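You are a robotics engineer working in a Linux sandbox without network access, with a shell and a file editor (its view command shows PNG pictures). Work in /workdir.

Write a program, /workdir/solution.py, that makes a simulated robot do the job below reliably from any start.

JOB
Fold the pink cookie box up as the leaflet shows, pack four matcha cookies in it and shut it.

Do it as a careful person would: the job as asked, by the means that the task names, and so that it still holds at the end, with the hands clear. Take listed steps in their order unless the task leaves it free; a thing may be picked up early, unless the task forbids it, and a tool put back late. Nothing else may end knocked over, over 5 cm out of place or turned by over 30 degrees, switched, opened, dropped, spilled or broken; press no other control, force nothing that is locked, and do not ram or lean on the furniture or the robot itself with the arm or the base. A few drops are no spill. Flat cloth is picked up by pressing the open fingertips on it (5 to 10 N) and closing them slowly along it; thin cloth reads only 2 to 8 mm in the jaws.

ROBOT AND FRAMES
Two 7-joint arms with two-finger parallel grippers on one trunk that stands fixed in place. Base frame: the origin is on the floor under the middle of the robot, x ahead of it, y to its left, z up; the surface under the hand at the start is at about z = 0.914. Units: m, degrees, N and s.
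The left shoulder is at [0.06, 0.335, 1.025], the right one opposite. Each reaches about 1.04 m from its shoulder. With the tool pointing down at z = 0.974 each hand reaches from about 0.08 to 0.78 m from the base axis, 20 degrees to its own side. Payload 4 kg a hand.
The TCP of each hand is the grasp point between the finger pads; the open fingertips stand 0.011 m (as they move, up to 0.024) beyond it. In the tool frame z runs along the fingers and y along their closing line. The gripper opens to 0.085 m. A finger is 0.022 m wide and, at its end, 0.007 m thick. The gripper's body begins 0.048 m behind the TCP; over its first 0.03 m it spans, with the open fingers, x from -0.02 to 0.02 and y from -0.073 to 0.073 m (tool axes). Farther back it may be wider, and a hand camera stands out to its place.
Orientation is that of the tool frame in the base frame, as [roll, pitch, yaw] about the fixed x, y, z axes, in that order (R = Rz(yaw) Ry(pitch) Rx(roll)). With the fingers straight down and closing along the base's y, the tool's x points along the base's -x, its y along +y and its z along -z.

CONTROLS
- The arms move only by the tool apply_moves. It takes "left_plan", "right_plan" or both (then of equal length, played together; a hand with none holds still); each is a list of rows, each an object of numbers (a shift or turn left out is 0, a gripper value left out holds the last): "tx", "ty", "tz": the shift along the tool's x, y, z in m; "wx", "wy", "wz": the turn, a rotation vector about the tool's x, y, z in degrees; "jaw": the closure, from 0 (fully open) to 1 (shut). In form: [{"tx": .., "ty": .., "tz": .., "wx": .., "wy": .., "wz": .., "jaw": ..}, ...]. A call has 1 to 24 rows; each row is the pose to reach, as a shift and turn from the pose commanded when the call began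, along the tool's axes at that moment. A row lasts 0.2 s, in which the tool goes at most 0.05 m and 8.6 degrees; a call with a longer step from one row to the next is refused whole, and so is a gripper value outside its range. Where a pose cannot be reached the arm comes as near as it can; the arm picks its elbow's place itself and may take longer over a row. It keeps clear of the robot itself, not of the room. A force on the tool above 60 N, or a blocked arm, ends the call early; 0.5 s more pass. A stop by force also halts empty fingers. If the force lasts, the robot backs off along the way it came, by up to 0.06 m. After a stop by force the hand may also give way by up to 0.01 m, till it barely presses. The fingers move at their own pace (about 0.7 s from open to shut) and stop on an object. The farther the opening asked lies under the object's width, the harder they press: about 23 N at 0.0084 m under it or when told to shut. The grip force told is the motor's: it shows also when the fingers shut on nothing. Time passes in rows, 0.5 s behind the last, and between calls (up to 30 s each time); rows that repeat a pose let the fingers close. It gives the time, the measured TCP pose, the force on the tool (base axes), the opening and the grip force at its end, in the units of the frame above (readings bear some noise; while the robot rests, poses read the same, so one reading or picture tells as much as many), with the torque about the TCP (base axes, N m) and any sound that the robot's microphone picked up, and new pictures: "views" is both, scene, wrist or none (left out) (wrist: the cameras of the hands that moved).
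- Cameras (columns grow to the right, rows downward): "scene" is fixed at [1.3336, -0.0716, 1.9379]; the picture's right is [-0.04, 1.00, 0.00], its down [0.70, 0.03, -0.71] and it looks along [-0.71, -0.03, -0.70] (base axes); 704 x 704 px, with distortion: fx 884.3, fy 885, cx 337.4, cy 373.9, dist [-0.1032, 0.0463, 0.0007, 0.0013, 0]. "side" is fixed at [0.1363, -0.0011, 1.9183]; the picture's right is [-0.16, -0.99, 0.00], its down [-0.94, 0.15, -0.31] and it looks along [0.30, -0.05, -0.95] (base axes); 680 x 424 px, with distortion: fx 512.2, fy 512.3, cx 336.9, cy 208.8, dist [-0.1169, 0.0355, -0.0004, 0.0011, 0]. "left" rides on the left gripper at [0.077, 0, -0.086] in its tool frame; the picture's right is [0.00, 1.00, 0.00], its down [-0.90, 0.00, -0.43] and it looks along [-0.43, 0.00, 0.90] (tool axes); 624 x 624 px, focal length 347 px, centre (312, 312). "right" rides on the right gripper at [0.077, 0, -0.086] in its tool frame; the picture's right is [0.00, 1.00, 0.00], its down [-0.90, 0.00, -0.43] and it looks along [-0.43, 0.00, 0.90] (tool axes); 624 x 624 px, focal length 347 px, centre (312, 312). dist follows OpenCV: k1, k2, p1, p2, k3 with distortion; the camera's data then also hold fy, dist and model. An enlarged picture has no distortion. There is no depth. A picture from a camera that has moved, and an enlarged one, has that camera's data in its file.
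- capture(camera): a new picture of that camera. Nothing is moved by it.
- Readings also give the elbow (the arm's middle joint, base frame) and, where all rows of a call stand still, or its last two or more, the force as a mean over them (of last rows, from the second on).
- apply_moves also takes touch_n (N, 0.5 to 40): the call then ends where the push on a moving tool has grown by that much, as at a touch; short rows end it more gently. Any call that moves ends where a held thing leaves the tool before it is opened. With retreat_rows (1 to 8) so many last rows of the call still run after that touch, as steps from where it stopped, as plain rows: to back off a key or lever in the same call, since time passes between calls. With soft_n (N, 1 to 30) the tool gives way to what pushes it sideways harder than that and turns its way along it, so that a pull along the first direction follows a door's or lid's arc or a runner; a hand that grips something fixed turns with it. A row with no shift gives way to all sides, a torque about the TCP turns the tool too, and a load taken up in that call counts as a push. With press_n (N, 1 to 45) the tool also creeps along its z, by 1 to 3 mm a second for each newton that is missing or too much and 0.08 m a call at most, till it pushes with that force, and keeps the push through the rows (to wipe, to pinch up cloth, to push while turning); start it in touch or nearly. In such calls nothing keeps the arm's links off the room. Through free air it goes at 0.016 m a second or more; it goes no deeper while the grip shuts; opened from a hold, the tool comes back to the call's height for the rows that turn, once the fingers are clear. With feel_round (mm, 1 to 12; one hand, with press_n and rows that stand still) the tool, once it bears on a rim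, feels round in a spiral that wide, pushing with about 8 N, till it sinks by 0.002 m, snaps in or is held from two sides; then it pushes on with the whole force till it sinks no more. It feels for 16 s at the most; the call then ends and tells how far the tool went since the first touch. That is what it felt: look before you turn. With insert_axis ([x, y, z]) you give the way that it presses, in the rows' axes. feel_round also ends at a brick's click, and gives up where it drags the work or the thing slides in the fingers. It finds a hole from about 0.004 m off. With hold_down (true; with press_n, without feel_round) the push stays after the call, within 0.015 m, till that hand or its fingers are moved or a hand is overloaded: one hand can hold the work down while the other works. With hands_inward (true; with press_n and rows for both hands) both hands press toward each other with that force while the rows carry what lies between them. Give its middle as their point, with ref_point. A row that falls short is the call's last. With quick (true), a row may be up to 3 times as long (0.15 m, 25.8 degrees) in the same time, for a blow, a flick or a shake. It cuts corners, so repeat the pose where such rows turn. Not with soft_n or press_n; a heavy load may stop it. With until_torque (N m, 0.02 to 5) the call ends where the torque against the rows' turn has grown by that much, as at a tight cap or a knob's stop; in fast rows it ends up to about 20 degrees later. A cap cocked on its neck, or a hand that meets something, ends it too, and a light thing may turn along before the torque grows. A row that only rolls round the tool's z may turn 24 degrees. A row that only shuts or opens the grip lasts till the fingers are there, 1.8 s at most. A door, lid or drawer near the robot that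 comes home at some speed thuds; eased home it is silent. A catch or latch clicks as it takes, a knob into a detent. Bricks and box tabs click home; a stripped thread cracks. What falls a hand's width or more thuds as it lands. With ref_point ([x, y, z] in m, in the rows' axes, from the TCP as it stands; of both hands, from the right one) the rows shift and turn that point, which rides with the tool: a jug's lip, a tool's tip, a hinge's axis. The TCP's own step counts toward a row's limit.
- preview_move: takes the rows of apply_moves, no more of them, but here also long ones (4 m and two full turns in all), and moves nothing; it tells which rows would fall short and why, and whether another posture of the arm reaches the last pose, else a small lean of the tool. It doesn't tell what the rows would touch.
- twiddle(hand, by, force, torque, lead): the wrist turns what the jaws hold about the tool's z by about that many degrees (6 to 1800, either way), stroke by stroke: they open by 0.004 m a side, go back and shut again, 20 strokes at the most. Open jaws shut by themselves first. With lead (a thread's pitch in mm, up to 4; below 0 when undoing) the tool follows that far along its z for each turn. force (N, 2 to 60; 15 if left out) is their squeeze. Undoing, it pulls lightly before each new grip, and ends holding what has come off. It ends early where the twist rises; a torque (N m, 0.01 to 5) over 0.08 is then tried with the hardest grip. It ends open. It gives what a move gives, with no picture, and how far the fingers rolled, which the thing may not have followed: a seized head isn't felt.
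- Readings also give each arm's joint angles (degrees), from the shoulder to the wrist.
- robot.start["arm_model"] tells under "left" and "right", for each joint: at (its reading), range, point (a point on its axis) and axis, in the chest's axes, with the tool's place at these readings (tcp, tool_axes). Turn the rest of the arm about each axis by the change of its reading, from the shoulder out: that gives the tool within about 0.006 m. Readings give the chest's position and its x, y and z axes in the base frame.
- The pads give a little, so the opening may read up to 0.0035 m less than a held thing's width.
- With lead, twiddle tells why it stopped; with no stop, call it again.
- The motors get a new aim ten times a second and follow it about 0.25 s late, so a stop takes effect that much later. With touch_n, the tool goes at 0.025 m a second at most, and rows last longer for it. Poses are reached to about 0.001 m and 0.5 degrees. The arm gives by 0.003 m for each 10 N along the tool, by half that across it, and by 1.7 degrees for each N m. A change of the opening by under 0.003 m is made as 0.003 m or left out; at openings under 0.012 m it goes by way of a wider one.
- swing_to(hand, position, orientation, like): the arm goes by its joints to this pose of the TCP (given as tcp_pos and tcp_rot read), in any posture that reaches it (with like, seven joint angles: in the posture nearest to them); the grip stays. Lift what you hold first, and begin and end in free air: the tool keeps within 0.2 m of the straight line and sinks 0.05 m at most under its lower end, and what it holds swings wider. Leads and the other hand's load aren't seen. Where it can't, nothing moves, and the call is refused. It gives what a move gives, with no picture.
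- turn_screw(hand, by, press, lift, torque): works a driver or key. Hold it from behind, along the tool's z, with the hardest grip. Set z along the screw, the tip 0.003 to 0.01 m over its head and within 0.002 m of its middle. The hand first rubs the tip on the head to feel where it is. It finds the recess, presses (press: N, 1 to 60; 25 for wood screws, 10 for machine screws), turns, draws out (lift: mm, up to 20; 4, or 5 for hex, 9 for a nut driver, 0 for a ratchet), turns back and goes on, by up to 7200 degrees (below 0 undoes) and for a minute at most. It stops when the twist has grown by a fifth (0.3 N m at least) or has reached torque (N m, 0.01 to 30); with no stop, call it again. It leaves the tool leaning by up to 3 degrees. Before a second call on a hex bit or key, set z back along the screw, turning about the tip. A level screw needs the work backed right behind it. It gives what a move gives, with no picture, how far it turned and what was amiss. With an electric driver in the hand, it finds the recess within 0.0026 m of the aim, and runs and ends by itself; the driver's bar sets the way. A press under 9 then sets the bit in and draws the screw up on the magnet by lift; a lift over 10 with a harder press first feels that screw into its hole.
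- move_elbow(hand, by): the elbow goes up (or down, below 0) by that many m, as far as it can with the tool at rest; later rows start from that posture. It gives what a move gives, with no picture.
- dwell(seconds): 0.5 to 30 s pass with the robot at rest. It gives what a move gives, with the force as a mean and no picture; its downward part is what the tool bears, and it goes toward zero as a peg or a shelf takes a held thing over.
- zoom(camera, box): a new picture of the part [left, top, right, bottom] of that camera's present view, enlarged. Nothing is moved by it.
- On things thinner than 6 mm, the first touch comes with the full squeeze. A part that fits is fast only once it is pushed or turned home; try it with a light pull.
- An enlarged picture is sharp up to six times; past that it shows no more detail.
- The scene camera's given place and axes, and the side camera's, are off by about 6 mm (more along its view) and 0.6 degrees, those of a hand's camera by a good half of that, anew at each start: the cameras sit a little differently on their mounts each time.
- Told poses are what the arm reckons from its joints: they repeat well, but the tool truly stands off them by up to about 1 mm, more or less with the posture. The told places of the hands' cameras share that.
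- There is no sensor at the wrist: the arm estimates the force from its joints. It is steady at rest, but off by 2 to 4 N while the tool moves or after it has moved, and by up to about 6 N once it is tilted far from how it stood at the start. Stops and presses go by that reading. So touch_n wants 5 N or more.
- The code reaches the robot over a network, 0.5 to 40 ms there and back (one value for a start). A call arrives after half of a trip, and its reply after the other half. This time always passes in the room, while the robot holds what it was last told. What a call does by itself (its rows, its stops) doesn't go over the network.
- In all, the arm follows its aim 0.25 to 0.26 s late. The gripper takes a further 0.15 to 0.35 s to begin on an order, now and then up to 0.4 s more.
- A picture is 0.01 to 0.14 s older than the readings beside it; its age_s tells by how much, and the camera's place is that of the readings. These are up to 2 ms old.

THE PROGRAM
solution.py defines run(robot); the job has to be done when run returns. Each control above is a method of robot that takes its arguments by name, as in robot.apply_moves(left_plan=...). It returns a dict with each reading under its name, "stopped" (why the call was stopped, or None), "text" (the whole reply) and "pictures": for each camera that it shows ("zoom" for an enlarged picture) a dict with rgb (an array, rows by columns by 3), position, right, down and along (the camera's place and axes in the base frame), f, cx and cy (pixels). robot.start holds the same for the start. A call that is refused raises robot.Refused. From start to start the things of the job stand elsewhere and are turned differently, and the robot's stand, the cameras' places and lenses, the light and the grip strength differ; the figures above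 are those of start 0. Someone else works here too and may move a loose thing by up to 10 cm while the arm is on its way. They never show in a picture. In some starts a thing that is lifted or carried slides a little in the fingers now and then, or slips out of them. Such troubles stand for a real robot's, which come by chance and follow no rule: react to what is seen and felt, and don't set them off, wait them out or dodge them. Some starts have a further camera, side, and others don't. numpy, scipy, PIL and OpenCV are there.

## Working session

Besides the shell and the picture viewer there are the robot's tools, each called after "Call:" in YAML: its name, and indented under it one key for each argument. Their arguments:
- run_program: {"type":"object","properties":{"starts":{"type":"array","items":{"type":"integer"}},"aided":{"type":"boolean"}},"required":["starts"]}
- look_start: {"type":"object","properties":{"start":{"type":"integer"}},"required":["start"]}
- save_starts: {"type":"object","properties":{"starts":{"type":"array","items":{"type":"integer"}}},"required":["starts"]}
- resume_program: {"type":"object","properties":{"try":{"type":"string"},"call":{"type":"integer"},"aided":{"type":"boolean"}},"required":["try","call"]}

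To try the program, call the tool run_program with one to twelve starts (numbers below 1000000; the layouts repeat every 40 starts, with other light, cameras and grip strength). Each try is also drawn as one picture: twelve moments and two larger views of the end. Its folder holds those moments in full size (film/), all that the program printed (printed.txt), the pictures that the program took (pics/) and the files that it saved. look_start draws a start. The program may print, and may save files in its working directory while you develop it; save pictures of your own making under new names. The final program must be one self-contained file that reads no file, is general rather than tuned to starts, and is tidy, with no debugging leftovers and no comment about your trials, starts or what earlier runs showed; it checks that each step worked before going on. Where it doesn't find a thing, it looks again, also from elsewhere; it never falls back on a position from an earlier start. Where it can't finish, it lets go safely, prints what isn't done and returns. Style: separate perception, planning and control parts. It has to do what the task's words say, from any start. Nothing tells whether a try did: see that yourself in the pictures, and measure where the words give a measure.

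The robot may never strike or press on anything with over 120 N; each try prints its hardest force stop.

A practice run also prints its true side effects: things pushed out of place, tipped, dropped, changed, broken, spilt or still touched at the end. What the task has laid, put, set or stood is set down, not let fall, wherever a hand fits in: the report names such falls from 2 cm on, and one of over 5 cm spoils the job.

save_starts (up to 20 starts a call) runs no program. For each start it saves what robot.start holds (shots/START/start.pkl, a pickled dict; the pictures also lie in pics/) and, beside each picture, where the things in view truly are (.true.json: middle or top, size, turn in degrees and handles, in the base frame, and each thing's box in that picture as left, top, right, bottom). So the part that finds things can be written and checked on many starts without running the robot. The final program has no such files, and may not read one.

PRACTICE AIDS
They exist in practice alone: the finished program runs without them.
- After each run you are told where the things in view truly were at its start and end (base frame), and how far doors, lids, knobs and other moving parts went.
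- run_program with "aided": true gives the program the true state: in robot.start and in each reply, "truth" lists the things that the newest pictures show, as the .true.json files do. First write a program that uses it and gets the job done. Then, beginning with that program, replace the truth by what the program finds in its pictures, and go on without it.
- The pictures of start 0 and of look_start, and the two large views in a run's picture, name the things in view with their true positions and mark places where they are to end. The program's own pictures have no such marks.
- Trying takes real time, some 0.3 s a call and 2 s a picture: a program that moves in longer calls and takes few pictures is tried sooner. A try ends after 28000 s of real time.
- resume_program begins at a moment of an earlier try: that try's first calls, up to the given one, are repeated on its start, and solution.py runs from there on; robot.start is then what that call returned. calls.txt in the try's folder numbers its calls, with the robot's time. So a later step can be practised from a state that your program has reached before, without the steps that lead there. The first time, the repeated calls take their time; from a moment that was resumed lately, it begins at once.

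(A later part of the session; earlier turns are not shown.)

```bash
cd /workdir && cat src/a_model.py src/d_control.py
```

```text
"""Fold the pink cookie box, pack four matcha cookies in it and shut it.

Lengths are in mm and angles in degrees. The box frame lies on the counter under the middle
of the box's base, with Y toward the front wall (the lid is at -Y) and Z up. The "near" panels
are at -X, the "far" ones at +X.

Parts: geometry and models, perception, planning, control, and the job that joins them.
"""
import re
from copy import copy
from dataclasses import dataclass, field, replace
from itertools import product
from typing import NamedTuple, Optional

import cv2
import numpy as np
from scipy.spatial import ConvexHull
from scipy.spatial.transform import Rotation

LEFT, RIGHT = "left", "right"
COUNTER_Z = 914.0


class JobError(Exception):
    """A step can't be done."""


# ======================================================================================
# Geometry and models
# ======================================================================================

def sin(angle):
    return np.sin(np.radians(angle))


def cos(angle):
    return np.cos(np.radians(angle))


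def turn(vector):
    """Rotation matrix of a rotation vector."""
    return cv2.Rodrigues(np.radians(np.asarray(vector, float)))[0]


def turn_vector(rotation):
    return Rotation.from_matrix(rotation).as_rotvec(degrees=True)


def frame(rotation=np.eye(3), origin=(0, 0, 0)):
    result = np.eye(4)
    result[:3, :3], result[:3, 3] = rotation, origin
    return result


def shift(x=0.0, y=0.0, z=0.0):
    return frame(origin=(x, y, z))


def turn_about(point, vector):
    rotation = turn(vector)
    return frame(rotation, np.asarray(point) - rotation @ point)


def inverse(pose):
    return frame(pose[:3, :3].T, -pose[:3, :3].T @ pose[:3, 3])


def apply(pose, points):
    return np.asarray(points, float) @ pose[:3, :3].T + pose[:3, 3]


def block(xs, ys, zs):
    """The corners of an axis-parallel block."""
    return np.array([(x, y, z) for x in xs for y in ys for z in zs], float)


# ---- The box -------------------------------------------------------------------------

CARD = 3.0                  # thickness; the creases hinge at half of it
HALF_X, HALF_Y = 76.5, 81.6
WALL, LID, FLAP, WING = 50.0, 153.0, 38.5, 42.3
EAR_Y, WING_X = 78.3, 71.7
WALL_TOP, INNER_WALL = 6.6, 47.3
LID_Y = HALF_Y + WALL
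FLAP_Y = LID_Y + LID
COOKIE_RADIUS, COOKIE_HEIGHT = 25.0, 18.0


class Panel(NamedTuple):
    parent: Optional[str]
    hinge: tuple            # a point of its crease on the flat blank
    outward: tuple          # the way it extends from there
    outline: list           # its corners on the flat blank, from one end of the crease to the other

    @property
    def axis(self):
        """The axis that folds the panel up and inward."""
        return np.array([self.outward[1], -self.outward[0], 0.0])


def _panels():
    def strip(parent, y0, y1, half):
        return Panel(parent, (0, y0), (0, np.sign(y0)), mirrored([(half, y0), (half, y1)]))

    def mirrored(half):
        return [(-x, y) for x, y in half] + half[::-1]

    top_y = LID_Y + WALL_TOP
    panels = {
        "base": Panel(None, (0, 0), (0, 1), mirrored([(HALF_X, -HALF_Y), (HALF_X, HALF_Y)])),
        "front wall": strip("base", HALF_Y, LID_Y, 77.7),
        "wall top": strip("front wall", LID_Y, top_y, 73.8),
        "inner wall": Panel("wall top", (0, top_y), (0, 1), mirrored(
            [(73.7, top_y), (70.8, 186), (59.5, 186), (58, 189), (25, 189), (23.5, 186)])),
        "back wall": strip("base", -HALF_Y, -LID_Y, HALF_X),
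        "lid": strip("back wall", -LID_Y, -FLAP_Y, WING_X),
        "flap": Panel("lid", (0, -FLAP_Y), (0, -1), mirrored([(67.5, -FLAP_Y), (55.8, -326)])),
    }
    side = [(HALF_X, -EAR_Y), (HALF_X + WALL, -EAR_Y), (HALF_X + WALL, EAR_Y), (HALF_X, EAR_Y)]
    wing = [(WING_X, -138), (84, -142.3), (93, -150), (104, -165.2), (114, -184), (114, -261.8), (WING_X, -277.8)]
    for name, sx in (("near", -1), ("far", 1)):
        panels[f"{name} side"] = Panel("base", (sx * HALF_X, 0), (sx, 0), [(sx * x, y) for x, y in side])
        panels[f"{name} wing"] = Panel("lid", (sx * WING_X, 0), (sx, 0), [(sx * x, y) for x, y in wing])
        for end, sy, tip in (("front", 1, 137.5), ("back", -1, 136.2)):
            ear = [(79.3, EAR_Y), (79.3, tip), (114.5, tip), (124.5, tip - 20), (124.5, EAR_Y)]
            panels[f"{name} {end} ear"] = Panel(f"{name} side", (0, sy * EAR_Y), (0, sy),
                                                [(sx * x, sy * y) for x, y in ear])
    return panels


PANELS = _panels()          # parents come before their children
EARS = [name for name in PANELS if name.endswith(" ear")]
DOUBLE_WALL = ["wall top", "inner wall"]
TRAY = {**dict.fromkeys(["near side", "far side", *EARS], 90.0), "wall top": 88.0, "inner wall": 91.0}


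@dataclass(frozen=True)
class Box:
    """Where the box lies and how far each crease is folded."""
    x: float
    y: float
    yaw: float
    folds: dict = field(default_factory=dict)
    locked: bool = False    # the front wall's tabs are home, which fixes the tray's folds
    tipped: bool = False    # the lid is held flat, so that the back crease lifts the tray

    def __getitem__(self, panel):
        return self.folds.get(panel, 0.0)

    def folded(self, folds):
        return replace(self, folds={**self.folds, **folds})

    def moved(self, dx, dy, dyaw):
        return replace(self, x=self.x + dx, y=self.y + dy, yaw=self.yaw + dyaw)

    @property
    def frame(self):
        return frame(turn((0, 0, self.yaw)), (self.x, self.y, COUNTER_Z))

    def panel_frames(self):
        """For each panel, the motion from its place on the flat blank to its place in the box frame."""
        def crease(name):
            panel = PANELS[name]
            return turn_about((*panel.hinge, CARD / 2), panel.axis * self[name])

        frames = {"base": inverse(crease("back wall")) if self.tipped else np.eye(4)}
        for name, panel in PANELS.items():
            if panel.parent:
                frames[name] = frames[panel.parent] @ crease(name)
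        return frames

    def panel_corners(self):
        """The corners of each panel in the base frame."""
        return {name: apply(self.frame @ pose, [(x, y, CARD / 2) for x, y in PANELS[name].outline])
                for name, pose in self.panel_frames().items()}


# ---- The robot -----------------------------------------------------------------------

MAX_OPENING = 85.0
PAD_WIDTH, PAD_THICKNESS = 22.0, 7.0
FINGERS_DOWN = np.diag([-1.0, 1.0, -1.0])


def finger_length(opening):
    """How far the fingertips stand beyond the TCP; they swing on links as the jaws close."""
    return np.sqrt(57.5 ** 2 - (opening / 2 - 5.7) ** 2) - 33.4


def hand_blocks(opening):
    """Convex parts that enclose a gripper, in its tool frame; the camera is the last."""
    tip, half = finger_length(opening), opening / 2
    parts = []
    for side in (-1, 1):
        knuckle = block((-14, 14), (side * half, side * (half + 31)), (tip - 51,))
        parts.append(np.vstack([block((-11, 11), (side * half, side * (half + PAD_THICKNESS)), (tip,)), knuckle]))
        parts.append(np.vstack([block((-20, 20), (side * half, side * (half + 31)), (tip - 42, tip - 51)),
                                block((-20, 20), (side * 8, side * 62), (-65, -90))]))
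    return parts + [block((-38, 38), (-43, 43), (-48, -150)), block((0, 95), (-25, 25), (-86, -150))]


class ArmModel:
    """Kinematics of one arm, from the model that the robot gives of itself."""

    def __init__(self, start, hand):
        model = start["arm_model"][hand]
        chest = frame(np.array(start["chest axes"]).T, np.array(start["chest position"]) * 1000)
        self.reference = np.array(model["at"])
        self.limits = np.array(model["range"])
        self.points = apply(chest, np.array(model["point"]) * 1000)
        axes = np.array(model["axis"]) @ chest[:3, :3].T
        self.axes = axes / np.linalg.norm(axes, axis=1, keepdims=True)
        axes = Rotation.from_matrix(np.array(model["tool_axes"]).T).as_matrix()
        self.tool = chest @ frame(axes, np.array(model["tcp"]) * 1000)

    def forward(self, angles):
        """The tool's pose, and each joint's place and axis."""
        motion, points, axes = np.eye(4), [], []
        for point, axis, change in zip(self.points, self.axes, angles - self.reference):
            points.append(apply(motion, point))
            axes.append(motion[:3, :3] @ axis)
            motion = motion @ turn_about(point, axis * change)
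        return motion @ self.tool, np.array(points), np.array(axes)

    def posture(self, pose, swivel):
        """Elbow-up joint angles for a pose with the third joint at `swivel`, or None if out of reach."""
        toward = pose[:2, 3] - self.points[0, :2]
        heading = np.degrees(np.arctan2(toward[1], toward[0])) * self.axes[0, 2]
        angles = np.array([heading, 25.0, swivel, 80.0, 0.0, 75.0, 0.0])
        tool, _, axes = self.forward(angles)
        across = tool[:3, :3].T @ pose[:3, 0]
        angles[6] = np.degrees(np.arctan2(across[1], across[0])) * np.sign(axes[6] @ tool[:3, 2])
        free = [0, 1, 3, 4, 5, 6]
        for _ in range(40):
            tool, points, axes = self.forward(angles)
            error = np.r_[pose[:3, 3] - tool[:3, 3], turn_vector(pose[:3, :3] @ tool[:3, :3].T)]
            if np.abs(error).max() < 0.05:
                angles = (angles + 180) % 360 - 180
                inside = np.all((angles > self.limits[:, 0] + 3) & (angles < self.limits[:, 1] - 3))
                return angles if inside else None
            jacobian = np.vstack([np.radians(np.cross(axes, tool[:3, 3] - points)).T, axes.T])
            change = np.linalg.lstsq(jacobian[:, free], error, rcond=1e-4)[0]
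            angles[free] += change * min(1.0, 15 / np.abs(change).max())
        return None

    def reaches(self, pose):
        """Whether the pose can be taken with the elbow bent and the wrist clear of its stops."""
        angles = self.posture(pose, 0)
        return angles is not None and angles[3] > 28 and abs(angles[5]) < 108 and abs(angles[6]) < 160

# ======================================================================================
# Control
# ======================================================================================

FAST, STEADY, SLOW, CREEP = 40.0, 12.0, 6.0, 3.0      # mm a row
MAX_ROWS, MAX_TURN = 24, 8.0
SWIVEL = {LEFT: -3.0, RIGHT: 8.0}                      # both elbows keep toward the robot's left
YAW_MIDDLE = {LEFT: 160.0, RIGHT: -160.0}              # of the range of each wrist


def split_rotation(hand, rotation):
    """A tool's rotation as a tilt (a rotation vector) and a yaw within the wrist's range."""
    axis = np.cross((0, 0, -1), rotation[:, 2])
    tilt = axis / (np.linalg.norm(axis) + 1e-12) * np.degrees(np.arccos(np.clip(-rotation[2, 2], -1, 1)))
    level = turn(-tilt) @ rotation @ FINGERS_DOWN
    yaw = np.degrees(np.arctan2(level[1, 0], level[0, 0]))
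    return np.array([*tilt, (yaw - YAW_MIDDLE[hand] + 180) % 360 - 180 + YAW_MIDDLE[hand]])


def rows_between(hand, start, end, step):
    """Poses from after `start` up to `end`, each within a row's reach of the last."""
    a, b = (np.r_[pose[:3, 3], split_rotation(hand, pose[:3, :3])] for pose in (start, end))
    angle = np.linalg.norm(b[3:6] - a[3:6]) + abs(b[6] - a[6])
    count = max(1, int(np.ceil(max(np.linalg.norm(b[:3] - a[:3]) / step, angle / MAX_TURN))))
    return [frame(turn(v[3:6]) @ turn((0, 0, v[6])) @ FINGERS_DOWN, v[:3]) for v in np.linspace(a, b, count + 1)[1:]]


class Arms:
    """Moves the hands, one at a time, through poses in the base frame."""

    def __init__(self, robot):
        self.robot = robot
        self.reading = robot.start
        self.models = {hand: ArmModel(robot.start, hand) for hand in (LEFT, RIGHT)}
        self.aim = {hand: self.pose(hand) for hand in (LEFT, RIGHT)}
        self.heard = ""

    # ---- Readings

    def pose(self, hand):
        rotation = Rotation.from_euler("xyz", self.reading[f"{hand}_tcp_rot"], degrees=True)
        return frame(rotation.as_matrix(), np.array(self.reading[f"{hand}_tcp_pos"]) * 1000)

    def opening(self, hand):
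        return float(np.clip(self.reading[f"{hand}_opening"] * 1000, 0, MAX_OPENING))

    def holds(self, hand, width):
        return -1.7 < self.opening(hand) - width < 3

    def tip(self, hand):
        return apply(self.pose(hand), (0, 0, finger_length(self.opening(hand))))

    def force(self, hand):
        return np.array(self.reading[f"{hand}_force"])

    def angles(self, hand):
        return np.array(self.reading[f"{hand}_joint angles"])

    def outline(self):
        """Convex parts that enclose both arms and hands."""
        parts = []
        for hand, model in self.models.items():
            parts += [apply(self.pose(hand), part) for part in hand_blocks(self.opening(hand))]
            joints = model.forward(self.angles(hand))[1][[1, 3, 5, 6]]
            girth = block((-50, 50), (-50, 50), (-50, 50))
            parts += [np.vstack([a + girth, b + girth]) for a, b in zip(joints[:2], joints[1:3])]
            parts.append(apply(self.pose(hand), block((-47, 47), (-47, 47), (-150, -330))))
        return parts

    def picture(self, camera):
        return self.robot.capture(camera=camera)["pictures"][camera]

    # ---- Moves

    def _note(self, reply):
        self.reading = reply
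        self.heard += reply.get("heard") or ""

    def resync(self, hand):
        """Take the measured pose for the commanded one; true when nothing pushes on the hand."""
        self.aim[hand] = self.pose(hand)

    def _play(self, hand, poses, opening=None, **options):
        rows = []
        for pose in poses:
            change = inverse(self.aim[hand]) @ pose
            values = np.r_[change[:3, 3] / 1000, turn_vector(change[:3, :3])]
            rows.append(dict(zip(("tx", "ty", "tz", "wx", "wy", "wz"), values.tolist())))
            if opening is not None:
                rows[-1]["jaw"] = float(np.clip(1 - opening / MAX_OPENING, 0, 1))
        self._note(self.robot.apply_moves(**{f"{hand}_plan": rows}, **options))
        self.aim[hand] = poses[-1]

    def follow(self, hand, path, step=FAST, opening=None, pause=0, holding=None):
        """Go through the poses. Returns False if a held thing, `holding` wide, is lost on the way."""
        rows = []
        for start, end in zip([self.aim[hand]] + path, path):
            rows += rows_between(hand, start, end, step)
        rows += rows[-1:] * pause
        setbacks = 0
        while rows:
            self._play(hand, rows[:MAX_ROWS], opening)
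            if holding and not self.holds(hand, holding):
                self.resync(hand)
                return False
            stopped = self.reading["stopped"] or ""
            short = re.search(r"out of reach[^:]*: row (\d+)", self.reading["text"])
            if not stopped and not short:
                rows = rows[MAX_ROWS:]
                continue
            self.resync(hand)
            setbacks += 1
            if stopped and "left the tool" not in stopped or setbacks > 4:
                raise JobError(f"the {hand} hand can't go on ({stopped or 'out of reach'})")
            # Card that slid off a fingertip, or a corner cut short, is no reason to stop.
            row = short or re.search(r"row (\d+)", stopped)
            rest = rows[min(int(row.group(1)) if row else 0, len(rows) - 1):]
            if np.linalg.norm(rest[0][:3, 3] - self.aim[hand][:3, 3]) < 3 and len(rest) == 1 and short:
                break
            rows = rows_between(hand, self.aim[hand], rest[0], step) + rest[1:]
        return True

    def grip(self, hand, opening):
        self.follow(hand, [self.aim[hand]], opening=opening, pause=4)

    def wait(self, seconds):
        self._note(self.robot.dwell(seconds=seconds))

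    def press(self, hand, direction, force, path, hold_down=False):
        """Keep pushing along `direction` while going through the poses, one a row."""
        axis = self.aim[hand][:3, :3].T @ direction
        self._play(hand, path, press_n=force, insert_axis=axis.tolist(), hold_down=hold_down)
        self.resync(hand)

    def centre_wrist(self, hand):
        """Roll the tool till the last joint is in the middle of its range."""
        axis = self.models[hand].forward(self.angles(hand))[2][6] @ self.aim[hand][:3, :3]
        roll = -self.angles(hand)[6] * np.sign(axis[2])
        self._play(hand, [self.aim[hand] @ frame(turn((0, 0, a))) for a in np.linspace(0, roll, 12)[1:]], 0)

    def set_elbow(self, hand, swivel, slack):
        """Bring the elbow round, in free air, if it has wandered."""
        if abs(self.angles(hand)[2] - swivel) < slack:
            return
        angles = self.models[hand].posture(self.pose(hand), swivel)
        if angles is None:
            return
        try:
            self._note(self.robot.swing_to(hand=hand, position=list(self.reading[f"{hand}_tcp_pos"]),
                                           orientation=list(self.reading[f"{hand}_tcp_rot"]), like=angles.tolist()))
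        except self.robot.Refused:
            return
        self.wait(0.5)
        self.resync(hand)

    def raised(self, hand, pose, height):
        return eased(self.models[hand], shift(z=max(0.0, height - pose[2, 3])) @ pose)

    def rise(self, hand, height, step=FAST):
        """Go straight up till the TCP is at `height`."""
        if height > self.aim[hand][2, 3] + 1:
            self.follow(hand, [self.raised(hand, self.aim[hand], height)], step)

    def travel(self, hand, goal, height, opening=None, swivel=None):
        """Go up till the TCP is at `height`, across, and down to a pose in free air."""
        self.rise(hand, height)
        self.set_elbow(hand, SWIVEL[hand], 20)
        path = [self.raised(hand, goal, level) for level in ([height, 0] if height > goal[2, 3] else [0])]
        self.follow(hand, path, opening=opening, pause=1)
        self.resync(hand)
        self.set_elbow(hand, SWIVEL[hand] if swivel is None else swivel, 12)
```

```bash
cd /workdir && cat src/b_perception.py
```

```text
# ======================================================================================
# Perception
# ======================================================================================

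NEAREST = 20.0              # what lies nearer to a camera isn't drawn


class View:
    """A picture, where its camera was, and which of its pixels the arms leave free."""

    def __init__(self, camera, picture, arm_parts, mount):
        self.camera = camera
        self.focal = np.array([picture["f"], picture.get("fy", picture["f"])])
        self.centre = np.array([picture["cx"], picture["cy"]]) - 0.5
        axes = Rotation.from_matrix(np.array([picture["right"], picture["down"], picture["along"]]).T)
        self.pose = frame(axes.as_matrix(), np.array(picture["position"]) * 1000) @ mount
        self.rgb = np.asarray(picture["rgb"], np.float32)
        if picture.get("dist") is not None:
            lens = np.vstack([np.c_[np.diag(self.focal), self.centre], (0, 0, 1)])
            self.rgb = cv2.undistort(self.rgb, lens, np.array(picture["dist"]))
        # Ratios of colours stay the same in the shade, and magenta does under warm or cold light, too.
        red, green, blue = cv2.split(np.log(cv2.GaussianBlur(self.rgb, (0, 0), 0.7) + 8))
        magenta = red + blue - 2 * green
        self.pink = np.clip((magenta - 0.07) / 0.24, 0, 1)
        self.matcha = np.clip((-magenta - 0.25) / 0.2, 0, 1) * (red > blue) * (green > red - 0.1)
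        free = np.ones(self.pink.shape, np.uint8)
        for part in arm_parts:
            if np.any(ConvexHull(part).equations @ self.pose[:, 3] > 0):
                self._hide(free, part)
        self.free = cv2.erode(free, np.ones((7, 7), np.uint8))
        self.coarse = cv2.resize((self.pink - 0.5) * self.free, None, fx=1 / 8, fy=1 / 8, interpolation=cv2.INTER_AREA)

    @property
    def on_hand(self):
        return self.camera in (LEFT, RIGHT)

    def moved(self, motion):
        other = copy(self)
        other.pose = self.pose @ motion
        return other

    def project(self, points):
        """Pixels and depths of points in the base frame."""
        local = (points - self.pose[:3, 3]) @ self.pose[:3, :3]
        return local[..., :2] / np.maximum(local[..., 2:], NEAREST) * self.focal + self.centre, local[..., 2]

    def rays(self, pixels):
        return (pixels - self.centre) / self.focal @ self.pose[:3, :2].T + self.pose[:3, 2]

    def _hide(self, mask, corners):
        """Clear the pixels that a convex body covers."""
        depth = self.project(corners)[1] - NEAREST
        ahead, behind = depth > 0, depth <= 0
        if ahead.any():
            share = (depth[ahead, None] / (depth[ahead, None] - depth[behind]))[..., None]
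            cuts = corners[ahead, None] * (1 - share) + corners[behind] * share
            pixels = self.project(np.vstack([corners[ahead], cuts.reshape(-1, 3)]))[0]
            cv2.fillConvexPoly(mask, cv2.convexHull(np.int32(pixels)), 0)


def sample(image, pixels):
    """The image's values at a 2-D array of pixels; 0 outside it."""
    if not pixels.size:
        return np.zeros(pixels.shape[:2])
    return cv2.remap(image, np.float32(pixels), None, cv2.INTER_LINEAR)


# ---- The box's contour

def _slabs():
    """The planes (a, b, c, d) that bound each panel on the flat blank, and which of them are pink.

    The faces and the creases are; the cut edges are pale.
    """
    planes, pink = np.tile([0.0, 0, -1, 0], (len(PANELS), 9, 1)), np.ones((len(PANELS), 9), bool)
    planes[:, 1] = (0, 0, 1, -CARD)
    for number, (name, panel) in enumerate(PANELS.items()):
        creases = [other for other in PANELS.values() if other.parent and (other is panel or other.parent == name)]
        for side, (a, b, d) in enumerate(ConvexHull(panel.outline).equations[:7], 2):
            planes[number, side] = (a, b, 0, d)
            pink[number, side] = any(abs(np.dot((a, b), other.outward)) > 0.99
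                                     and abs(np.dot((a, b), other.hinge) + d) < 0.1 for other in creases)
    return planes, pink


def _rims():
    """Points every 5 mm round both faces of each panel: its number, the point, and the rim's way."""
    rims = []
    for number, panel in enumerate(PANELS.values()):
        corners = np.array(panel.outline, float)
        for start, end in zip(corners, np.roll(corners, -1, axis=0)):
            length = np.linalg.norm(end - start)
            for share, z in product((np.arange(length // 5) + 0.5) / max(1, length // 5), (0, CARD)):
                rims.append((number, (*start + share * (end - start), z), (*(end - start) / length, 0)))
    return map(np.array, zip(*rims))


SLAB_PLANES, SLAB_PINK = _slabs()
RIM_PANEL, RIM_POINT, RIM_ALONG = _rims()
CLEAR = 0.4                 # the least drop in pinkness that makes an edge
BLOOM = 0.5                 # by how many pixels a picture's blur may widen or narrow the pink


def panel_poses(box):
    return box.frame @ np.array(list(box.panel_frames().values()))


def rim_points(poses, rims=slice(None)):
    poses = poses[RIM_PANEL[rims]]
    return np.einsum("nij,nj->ni", poses[:, :3, :3], RIM_POINT[rims]) + poses[:, :3, 3]


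def cast(poses, eye, rays, farthest=1e6):
    """For each ray, the number of the panel that it meets first, or -1, and whether it meets pink."""
    normals = SLAB_PLANES[..., :3] @ poses[:, :3, :3].transpose(0, 2, 1)
    heights = np.float32(normals @ (eye - poses[:, :3, 3])[..., None] + SLAB_PLANES[..., 3:])
    descents = np.float32(normals) @ np.float32(-rays.T) + 1e-9
    reaches = heights / descents
    entries = np.where(descents > 0, reaches, 0)
    entry, leaving = entries.max(axis=1), np.where(descents > 0, farthest, reaches).min(axis=1)
    entry[entry >= leaving] = np.inf
    first, ray = entry.argmin(axis=0), np.arange(len(rays))
    met = np.isfinite(entry[first, ray])
    return np.where(met, first, -1), met & SLAB_PINK[first, entries[first, :, ray].argmax(axis=1)]


class Contour(NamedTuple):
    """Places where a view should show the pink end: against the room, or at a pale cut edge."""
    rims: np.ndarray        # which of the rim points they are
    pixels: np.ndarray
    normals: np.ndarray     # in the picture, away from the pink
    scale: np.ndarray       # pixels a mm

    def part(self, chosen):
        return Contour(*(values[chosen] for values in self))


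def contour(poses, view):
    def probe(distance):
        return cast(poses, view.pose[:3, 3], view.rays(line.pixels + line.normals * distance))

    points = rim_points(poses)
    pixels, depth = view.project(points)
    along = view.project(points + np.einsum("nij,nj->ni", poses[RIM_PANEL, :3, :3], RIM_ALONG))[0] - pixels
    length = np.linalg.norm(along, axis=1) + 1e-9
    line = Contour(np.arange(len(points)), pixels, along[:, ::-1] * (-1, 1) / length[:, None], view.focal[0] / depth)
    line = line.part((depth > NEAREST) & (length > 0.3 * line.scale) & (sample(view.free, pixels[None])[0] > 0))
    (one, one_pink), (other, other_pink) = probe(-0.2), probe(0.2)
    line.normals[other_pink] *= -1
    line = line.part((one_pink != other_pink) & ((one == RIM_PANEL[line.rims]) | (other == RIM_PANEL[line.rims])))
    return line.part(probe(-3)[1] & ~probe(1.5 + line.scale[:, None] / 2)[1])


def find_edges(view, line, reach):
    """For each contour point: how many pixels farther out the pink ends, and how clearly."""
    offsets = np.arange(-reach - 1.5, reach + 1.6, 0.5)
    pixels = line.pixels[:, None] + line.normals[:, None] * offsets[:, None]
    pink, free = sample(view.pink, pixels), sample(view.free, pixels)
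    drop, middles = (pink[:, :-6] - pink[:, 6:]) * free[:, :-6] * free[:, 6:], offsets[3:-3]
    best = np.argmax(drop * (1 - 0.4 * np.abs(middles) / reach), axis=1)
    near = np.maximum(drop, 0) ** 2 * (np.abs(middles - middles[best, None]) <= 2) + 1e-9
    return near @ middles / near.sum(axis=1), drop[np.arange(len(best)), best]


def agreement(box, views, reach):
    """How many contour points have an edge within `reach` pixels, less most of those that have none."""
    poses, total = panel_poses(box), 0.0
    for view in views:
        offsets, clearness = find_edges(view, contour(poses, view), reach)
        total += np.sum(np.clip(clearness / CLEAR - 0.5, 0, 1) * (1 - 0.4 * (offsets / reach) ** 2) - 0.4)
    return total


# ---- Finding the box

def overlap(corners, views):
    """How much more pink than other pixels the panels with these corners cover."""
    total = 0.0
    for view in views:
        mask = np.zeros(view.coarse.shape, np.uint8)
        for outline in np.int32(view.project(corners)[0] * 2 - 7):
            cv2.fillPoly(mask, [outline], 1, shift=4)
        total += view.coarse[mask > 0].sum()
    return total


def search_place(box, views, reach):
    """The place within `reach` where the box covers the most pink, sought on ever finer grids."""
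    outlines = replace(box, x=0, y=0, yaw=0).panel_corners().values()
    most = max(map(len, outlines))
    corners = np.array([np.pad(outline, ((0, most - len(outline)), (0, 0)), "edge") for outline in outlines])
    corners -= (0, 0, COUNTER_Z)
    best, step = [box], reach / 3
    while step > 1.5:
        grid = np.arange(-3, 4) if best[0] is box else np.arange(-1, 2)
        places = [place.moved(x, y, yaw / 4) for place in best for x, y, yaw in block(*[grid * step] * 3)]
        best = sorted(places, key=lambda place: -overlap(apply(place.frame, corners), views))[:4]
        step *= 0.65
    return best[0]


def search_folds(box, views, options, expected, reach):
    """The box with that option for its folds which suits the views best; a tie goes to the expected folds."""
    def score(folds):
        surprise = sum((angle - expected[panel]) ** 2 for panel, angle in folds.items())
        return agreement(box.folded(folds), views, reach) - 8 * np.tanh(surprise / 400)

    return box.folded(max(options, key=score))


def fold_options(panel, middle=0.0, reach=125.0):
    length = np.ptp(np.array(PANELS[panel].outline) @ PANELS[panel].outward)
    step = 1.5 if panel == "back wall" else min(4.0, 200 / length)
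    angles = middle + step * np.arange(-(reach // step), reach // step + 1)
    return [{panel: angle} for angle in angles if angle >= (-24 if panel in EARS else 0)]


class Fit(NamedTuple):
    box: Box
    views: list             # with their cameras where they suit the box
    mounts: dict            # the correction of each camera's place on its mount
    doubt: dict             # how far "x", "y", "yaw" and each fold may still be off
    matched: np.ndarray     # for each view, how many contour points lie on an edge,
    expected: np.ndarray    # of how many

    @property
    def share(self):
        return self.matched.sum() / (self.expected.sum() + 1)

    @property
    def merit(self):
        return self.matched.sum() - self.expected.sum() / 2

    def is_sound(self, least_share=0.68):
        return self.matched.sum() >= 50 and self.share >= least_share


def fit(box, views, spreads, reaches, mount_spreads=None):
    """Move the box, its folds and the cameras till the contour lies on the edges in the views.

    `spreads` tells how far "x", "y", "yaw" and the folds may be off, and `reaches` how many
    pixels away edges are sought in each round.
    """
    mount_spreads = mount_spreads or {}
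    slack = [np.full(3, (0.8 if mount_spreads else 0.4) if view.on_hand else 1.5) for view in views]
    parts = [list(spreads.values()), *slack, *mount_spreads.values(), np.full(len(views), BLOOM)]
    sigmas = np.concatenate(parts)

    def state(change):
        values, *shifts = np.split(change * sigmas, np.cumsum([len(part) for part in parts])[:-1])
        values = dict(zip(spreads, values))
        moved = box.moved(values.pop("x"), values.pop("y"), values.pop("yaw"))
        mounts = {camera: frame(turn(v[3:]), v[:3]) for camera, v in zip(mount_spreads, shifts[len(views):])}
        return (moved.folded({name: box[name] + value for name, value in values.items()}),
                [view.moved(mounts.get(view.camera, np.eye(4)) @ shift(*v)) for view, v in zip(views, shifts)], mounts)

    def across(change, lines):
        moved, seen, _ = state(change)
        poses = panel_poses(moved)
        return np.concatenate([(view.project(rim_points(poses, line.rims))[0] * line.normals).sum(axis=1) + bloom
                               for view, line, bloom in zip(seen, lines, change[-len(views):] * BLOOM)])

    change, unit = np.zeros(len(sigmas)), np.eye(len(sigmas))
    for reach in reaches:
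        moved, seen, _ = state(change)
        lines = [contour(panel_poses(moved), view) for view in seen]
        expected = np.array([len(line.rims) for line in lines])
        offsets, clearness = map(np.concatenate, zip(*map(find_edges, seen, lines, [reach] * len(seen))))
        offsets -= np.repeat(change[-len(views):] * BLOOM, expected)
        noise = 0.6 + 0.5 * np.concatenate([line.scale for line in lines])
        slopes = (np.array([across(change + step, lines) for step in unit / 100]) - across(change, lines)) * 100
        step = np.zeros(len(change))
        for width in np.geomspace(reach, reach / 4, 8):
            misfit = (step @ slopes - offsets) / np.maximum(width, noise)
            weights = np.clip(clearness / CLEAR - 0.6, 0, 1) / (2 * noise * (1 + misfit ** 2)) ** 2
            knowledge = slopes * weights @ slopes.T + unit
            step = np.linalg.solve(knowledge, slopes * weights @ offsets - change)
        change = change + step
    on_edge = (clearness > CLEAR) & (np.abs(step @ slopes - offsets) < 1.7 * noise)
    matched = np.array([part.sum() for part in np.split(on_edge, np.cumsum(expected)[:-1])])
    doubt = dict(zip(spreads, np.sqrt(np.diag(np.linalg.inv(knowledge))) * sigmas))
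    return Fit(*state(change), doubt, matched, expected)


def follow_box(box, views, changed):
    """Fit a box that lies about as given, but for the folds that have just been changed."""
    expected = box
    folded = [panel for panel in PANELS if panel in changed or box[panel] and not (box.locked and panel in TRAY)]
    spreads = {"x": 2.5, "y": 2.5, "yaw": 1.0, **{panel: 8 if panel in changed else 3 for panel in folded}}
    if len(changed) > 1:    # they may have sprung back together
        options = [{panel: box[panel] * share for panel in changed} for share in np.arange(0.2, 1.1, 0.025)]
        box = search_folds(box, views, options, expected, 8)
    for panel in changed:
        if panel not in DOUBLE_WALL:
            box = search_folds(box, views, fold_options(panel), expected, 6)
    result = fit(box, views, spreads, (14, 8, 4))
    box = result.box
    for panel in folded if result.share < 0.9 else changed:
        if panel not in DOUBLE_WALL:
            box = search_folds(box, views, fold_options(panel, box[panel], 25), expected, 3)
    return fit(box, views, spreads, (6, 3, 3))


# ---- The counter and the cookies, as seen from above

CELL = 2.5
GRID = np.stack(np.broadcast_arrays(*np.mgrid[150:1000:CELL, -450:550:CELL], COUNTER_Z), axis=-1)


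def from_above(view, image, height=0.0):
    """A view's image, laid out on a plane over the counter."""
    return sample(image, view.project(GRID + (0, 0, height))[0])


def blurred(image, width):
    return cv2.GaussianBlur(image, (0, 0), width / CELL)


class Counter(NamedTuple):
    """The free strip of the counter, from its near edge to the things that stand at the back."""
    edge: float
    back: float

    def room_behind(self, points):
        """How far points stay in front of the leaflet, which leans away."""
        return self.back + 0.2 * (points[:, 2] - COUNTER_Z) - points[:, 0]


def find_counter(views, box):
    """The strip beside the box in which the views show the same pattern at the counter's height."""
    patterns, seen = [], []
    for view in views:
        grey = from_above(view, np.log(view.rgb.sum(axis=2) + 20))
        seen.append(cv2.erode(from_above(view, view.free), np.ones((13, 13))))
        patterns.append((blurred(grey, 2.5) - blurred(grey, 7.5)) * seen[-1])
    own = np.square(patterns).sum(axis=0)
    shared = blurred(np.sum(patterns, axis=0) ** 2 - own, 5) / (blurred(own * (np.sum(seen, axis=0) - 1), 5) + 1e-5)
    beside = np.abs(GRID[0, :, 1] - box.y - 220) < 130
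    total = np.cumsum(shared[:, beside].mean(axis=1) - 0.35)
    xs = GRID[:, 0, 0]
    return Counter(xs[np.argmin(np.where(xs < box.x - 80, total, np.inf))] - 5,
                   xs[np.argmax(np.where(xs > box.x + 80, total, -np.inf))] - 5)


def find_cookies(views, box):
    """The feet of the cookies in the views, and a map of where one would have been seen."""
    def round_mean(image, inner, outer):
        distance = np.hypot(*np.mgrid[-14:15, -14:15]) * CELL
        weights = np.clip(np.minimum(outer - distance, distance - inner) / CELL + 0.5, 0, 1)
        return cv2.filter2D(image, -1, weights / weights.sum())

    poses, green, seen = panel_poses(box), np.zeros(GRID.shape[:2]), np.zeros(GRID.shape[:2])
    middles = GRID[::2, ::2].reshape(-1, 3) + (0, 0, CARD + COOKIE_HEIGHT / 2)
    near_box = np.linalg.norm(middles[:, :2] - (box.x, box.y), axis=1) < 350
    for view in views:
        hidden = np.zeros(len(middles), bool)
        hidden[near_box] = cast(poses, view.pose[:3, 3], middles[near_box] - view.pose[:3, 3], 1)[0] >= 0
        shown = ~np.kron(hidden.reshape(GRID[::2, ::2].shape[:2]), np.ones((2, 2), bool))
        shown = shown * from_above(view, view.free, COOKIE_HEIGHT / 2) * (1.0 if view.on_hand else 0.25)
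        # A cookie's footprint is what looks green both at its foot and at its widest.
        matcha = np.minimum(*[from_above(view, view.matcha, height) for height in (1, COOKIE_HEIGHT / 2)])
        green += shown * cv2.morphologyEx(matcha, cv2.MORPH_CLOSE, np.ones((3, 3)))     # over the chips
        seen += shown
    green, seen = green / (seen + 1e-6), np.float64(seen > 0)
    inside, around = (round_mean(green, *ring) / (round_mean(seen, *ring) + 0.02)
                      for ring in ((-CELL, COOKIE_RADIUS - 1), (COOKIE_RADIUS, COOKIE_RADIUS + 8)))
    covered = round_mean(seen, -CELL, COOKIE_RADIUS) > 0.6
    score = (inside - around) * covered
    feet = []
    while score.max() > 0.55:
        distance = np.linalg.norm(GRID - GRID.reshape(-1, 3)[score.argmax()], axis=2)
        weights = np.maximum(score - score.max() + 0.12, 0) * (distance < 12)
        foot = np.tensordot(weights, GRID, 2) / weights.sum()
        on_card = cast(poses, foot + (0, 0, 2 * CARD), np.array([(0.0, 0.0, -1.0)]))[0][0] >= 0
        feet.append(foot + (0, 0, CARD * on_card))
        score[distance < 1.6 * COOKIE_RADIUS] = 0
    return feet, covered


def shows_chips(view, foot):
    """Whether a close view shows the cookie on this foot lying flat with its chips up."""
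    spots = block(range(-18, 19), range(-18, 19), (COOKIE_HEIGHT,))
    pixels = view.project(foot + spots[np.hypot(spots[:, 0], spots[:, 1]) < 18])[0]
    return 0.05 < np.mean(sample(view.matcha, pixels[None]) < 0.5) < 0.33


# ---- What is known

HAND_MOUNT_SPREAD, FIXED_MOUNT_SPREAD = (3, 3, 3, 0.35, 0.35, 0.35), (6, 6, 10, 0.6, 0.6, 0.6)


class Eyes:
    """Keeps the places of the box, the cookies and the counter up to date from pictures."""

    def __init__(self, arms):
        self.arms = arms
        self.mounts = {camera: np.eye(4) for camera in arms.robot.start["pictures"]}
        self.fixed = [camera for camera in self.mounts if camera not in (LEFT, RIGHT)]
        self.box, self.counter, self.cookies = None, None, []

    def views(self, *cameras):
        return [View(camera, self.arms.picture(camera), self.arms.outline(), self.mounts[camera]) for camera in cameras]

    @staticmethod
    def _fit_blank(box, views, reaches):
        mount_spreads = {view.camera: HAND_MOUNT_SPREAD if view.on_hand else FIXED_MOUNT_SPREAD for view in views}
        return fit(box, views, {"x": 15, "y": 15, "yaw": 4}, reaches, mount_spreads)

    def find_blank(self, views):
        pink = blurred(sum(from_above(view, (view.pink - 0.2) * view.free) for view in views), 60)
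        x, y, _ = GRID.reshape(-1, 3)[pink.argmax()]
        result = self._fit_blank(search_place(Box(x, y, 0), views, 210), views, (14, 8, 4))
        if result.is_sound():
            self.box = result.box
        return result.is_sound()

    def survey(self, views):
        """Find where the cameras sit from views all round the blank, and then the counter and the cookies."""
        def seen(view):
            return len(contour(panel_poses(self.box), view).rims)

        clearest = [max((view for view in views if view.camera == camera), key=seen) for camera in self.fixed]
        clearest = [view for view in clearest if seen(view) > 80]
        views = [view for view in views if view.on_hand] + clearest
        result = self._fit_blank(self.box, views, (24, 16, 10, 6, 4, 3, 3))
        if not result.is_sound() or np.any(result.matched < 0.5 * result.expected - 15):
            return False
        self.box, self.mounts, self.fixed = result.box, result.mounts, [view.camera for view in clearest]
        self.counter = find_counter(result.views, self.box)
        self.spot_cookies(result.views)
        return True

    def track(self, views, changed, last_chance=False):
        """Follow the box. False if the views don't show it, or the first of the changed folds, well enough."""
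        result = follow_box(self.box, views, changed)
        if result.share < 0.8 or not result.is_sound():
            guesses = [search_place(self.box, views, 120)]
            if 10 < self.box["back wall"] < 70:
                guesses.append(replace(self.box, tipped=not self.box.tipped))
            other = max((follow_box(guess, views, changed) for guess in guesses), key=lambda each: each.merit)
            result = other if other.merit > result.merit + 15 else result
        vague = any(result.doubt[panel] > 5 for panel in changed[:1])
        if result.is_sound(0.45) if last_chance else result.is_sound() and not vague:
            self.box = result.box
            return True
        return False

    def spot_cookies(self, views):
        """Note the cookies in the views, and keep those whose places the views don't show."""
        found, covered = find_cookies(views, self.box)
        for cookie in self.cookies:
            in_view = covered.flat[np.linalg.norm(GRID - cookie, axis=2).argmin()]
            if not in_view and all(np.linalg.norm(cookie - other) > 1.6 * COOKIE_RADIUS for other in found):
                found.append(cookie)
        self.cookies = found

    def forget_cookie(self, cookie):
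        self.cookies = [other for other in self.cookies if other is not cookie]
```

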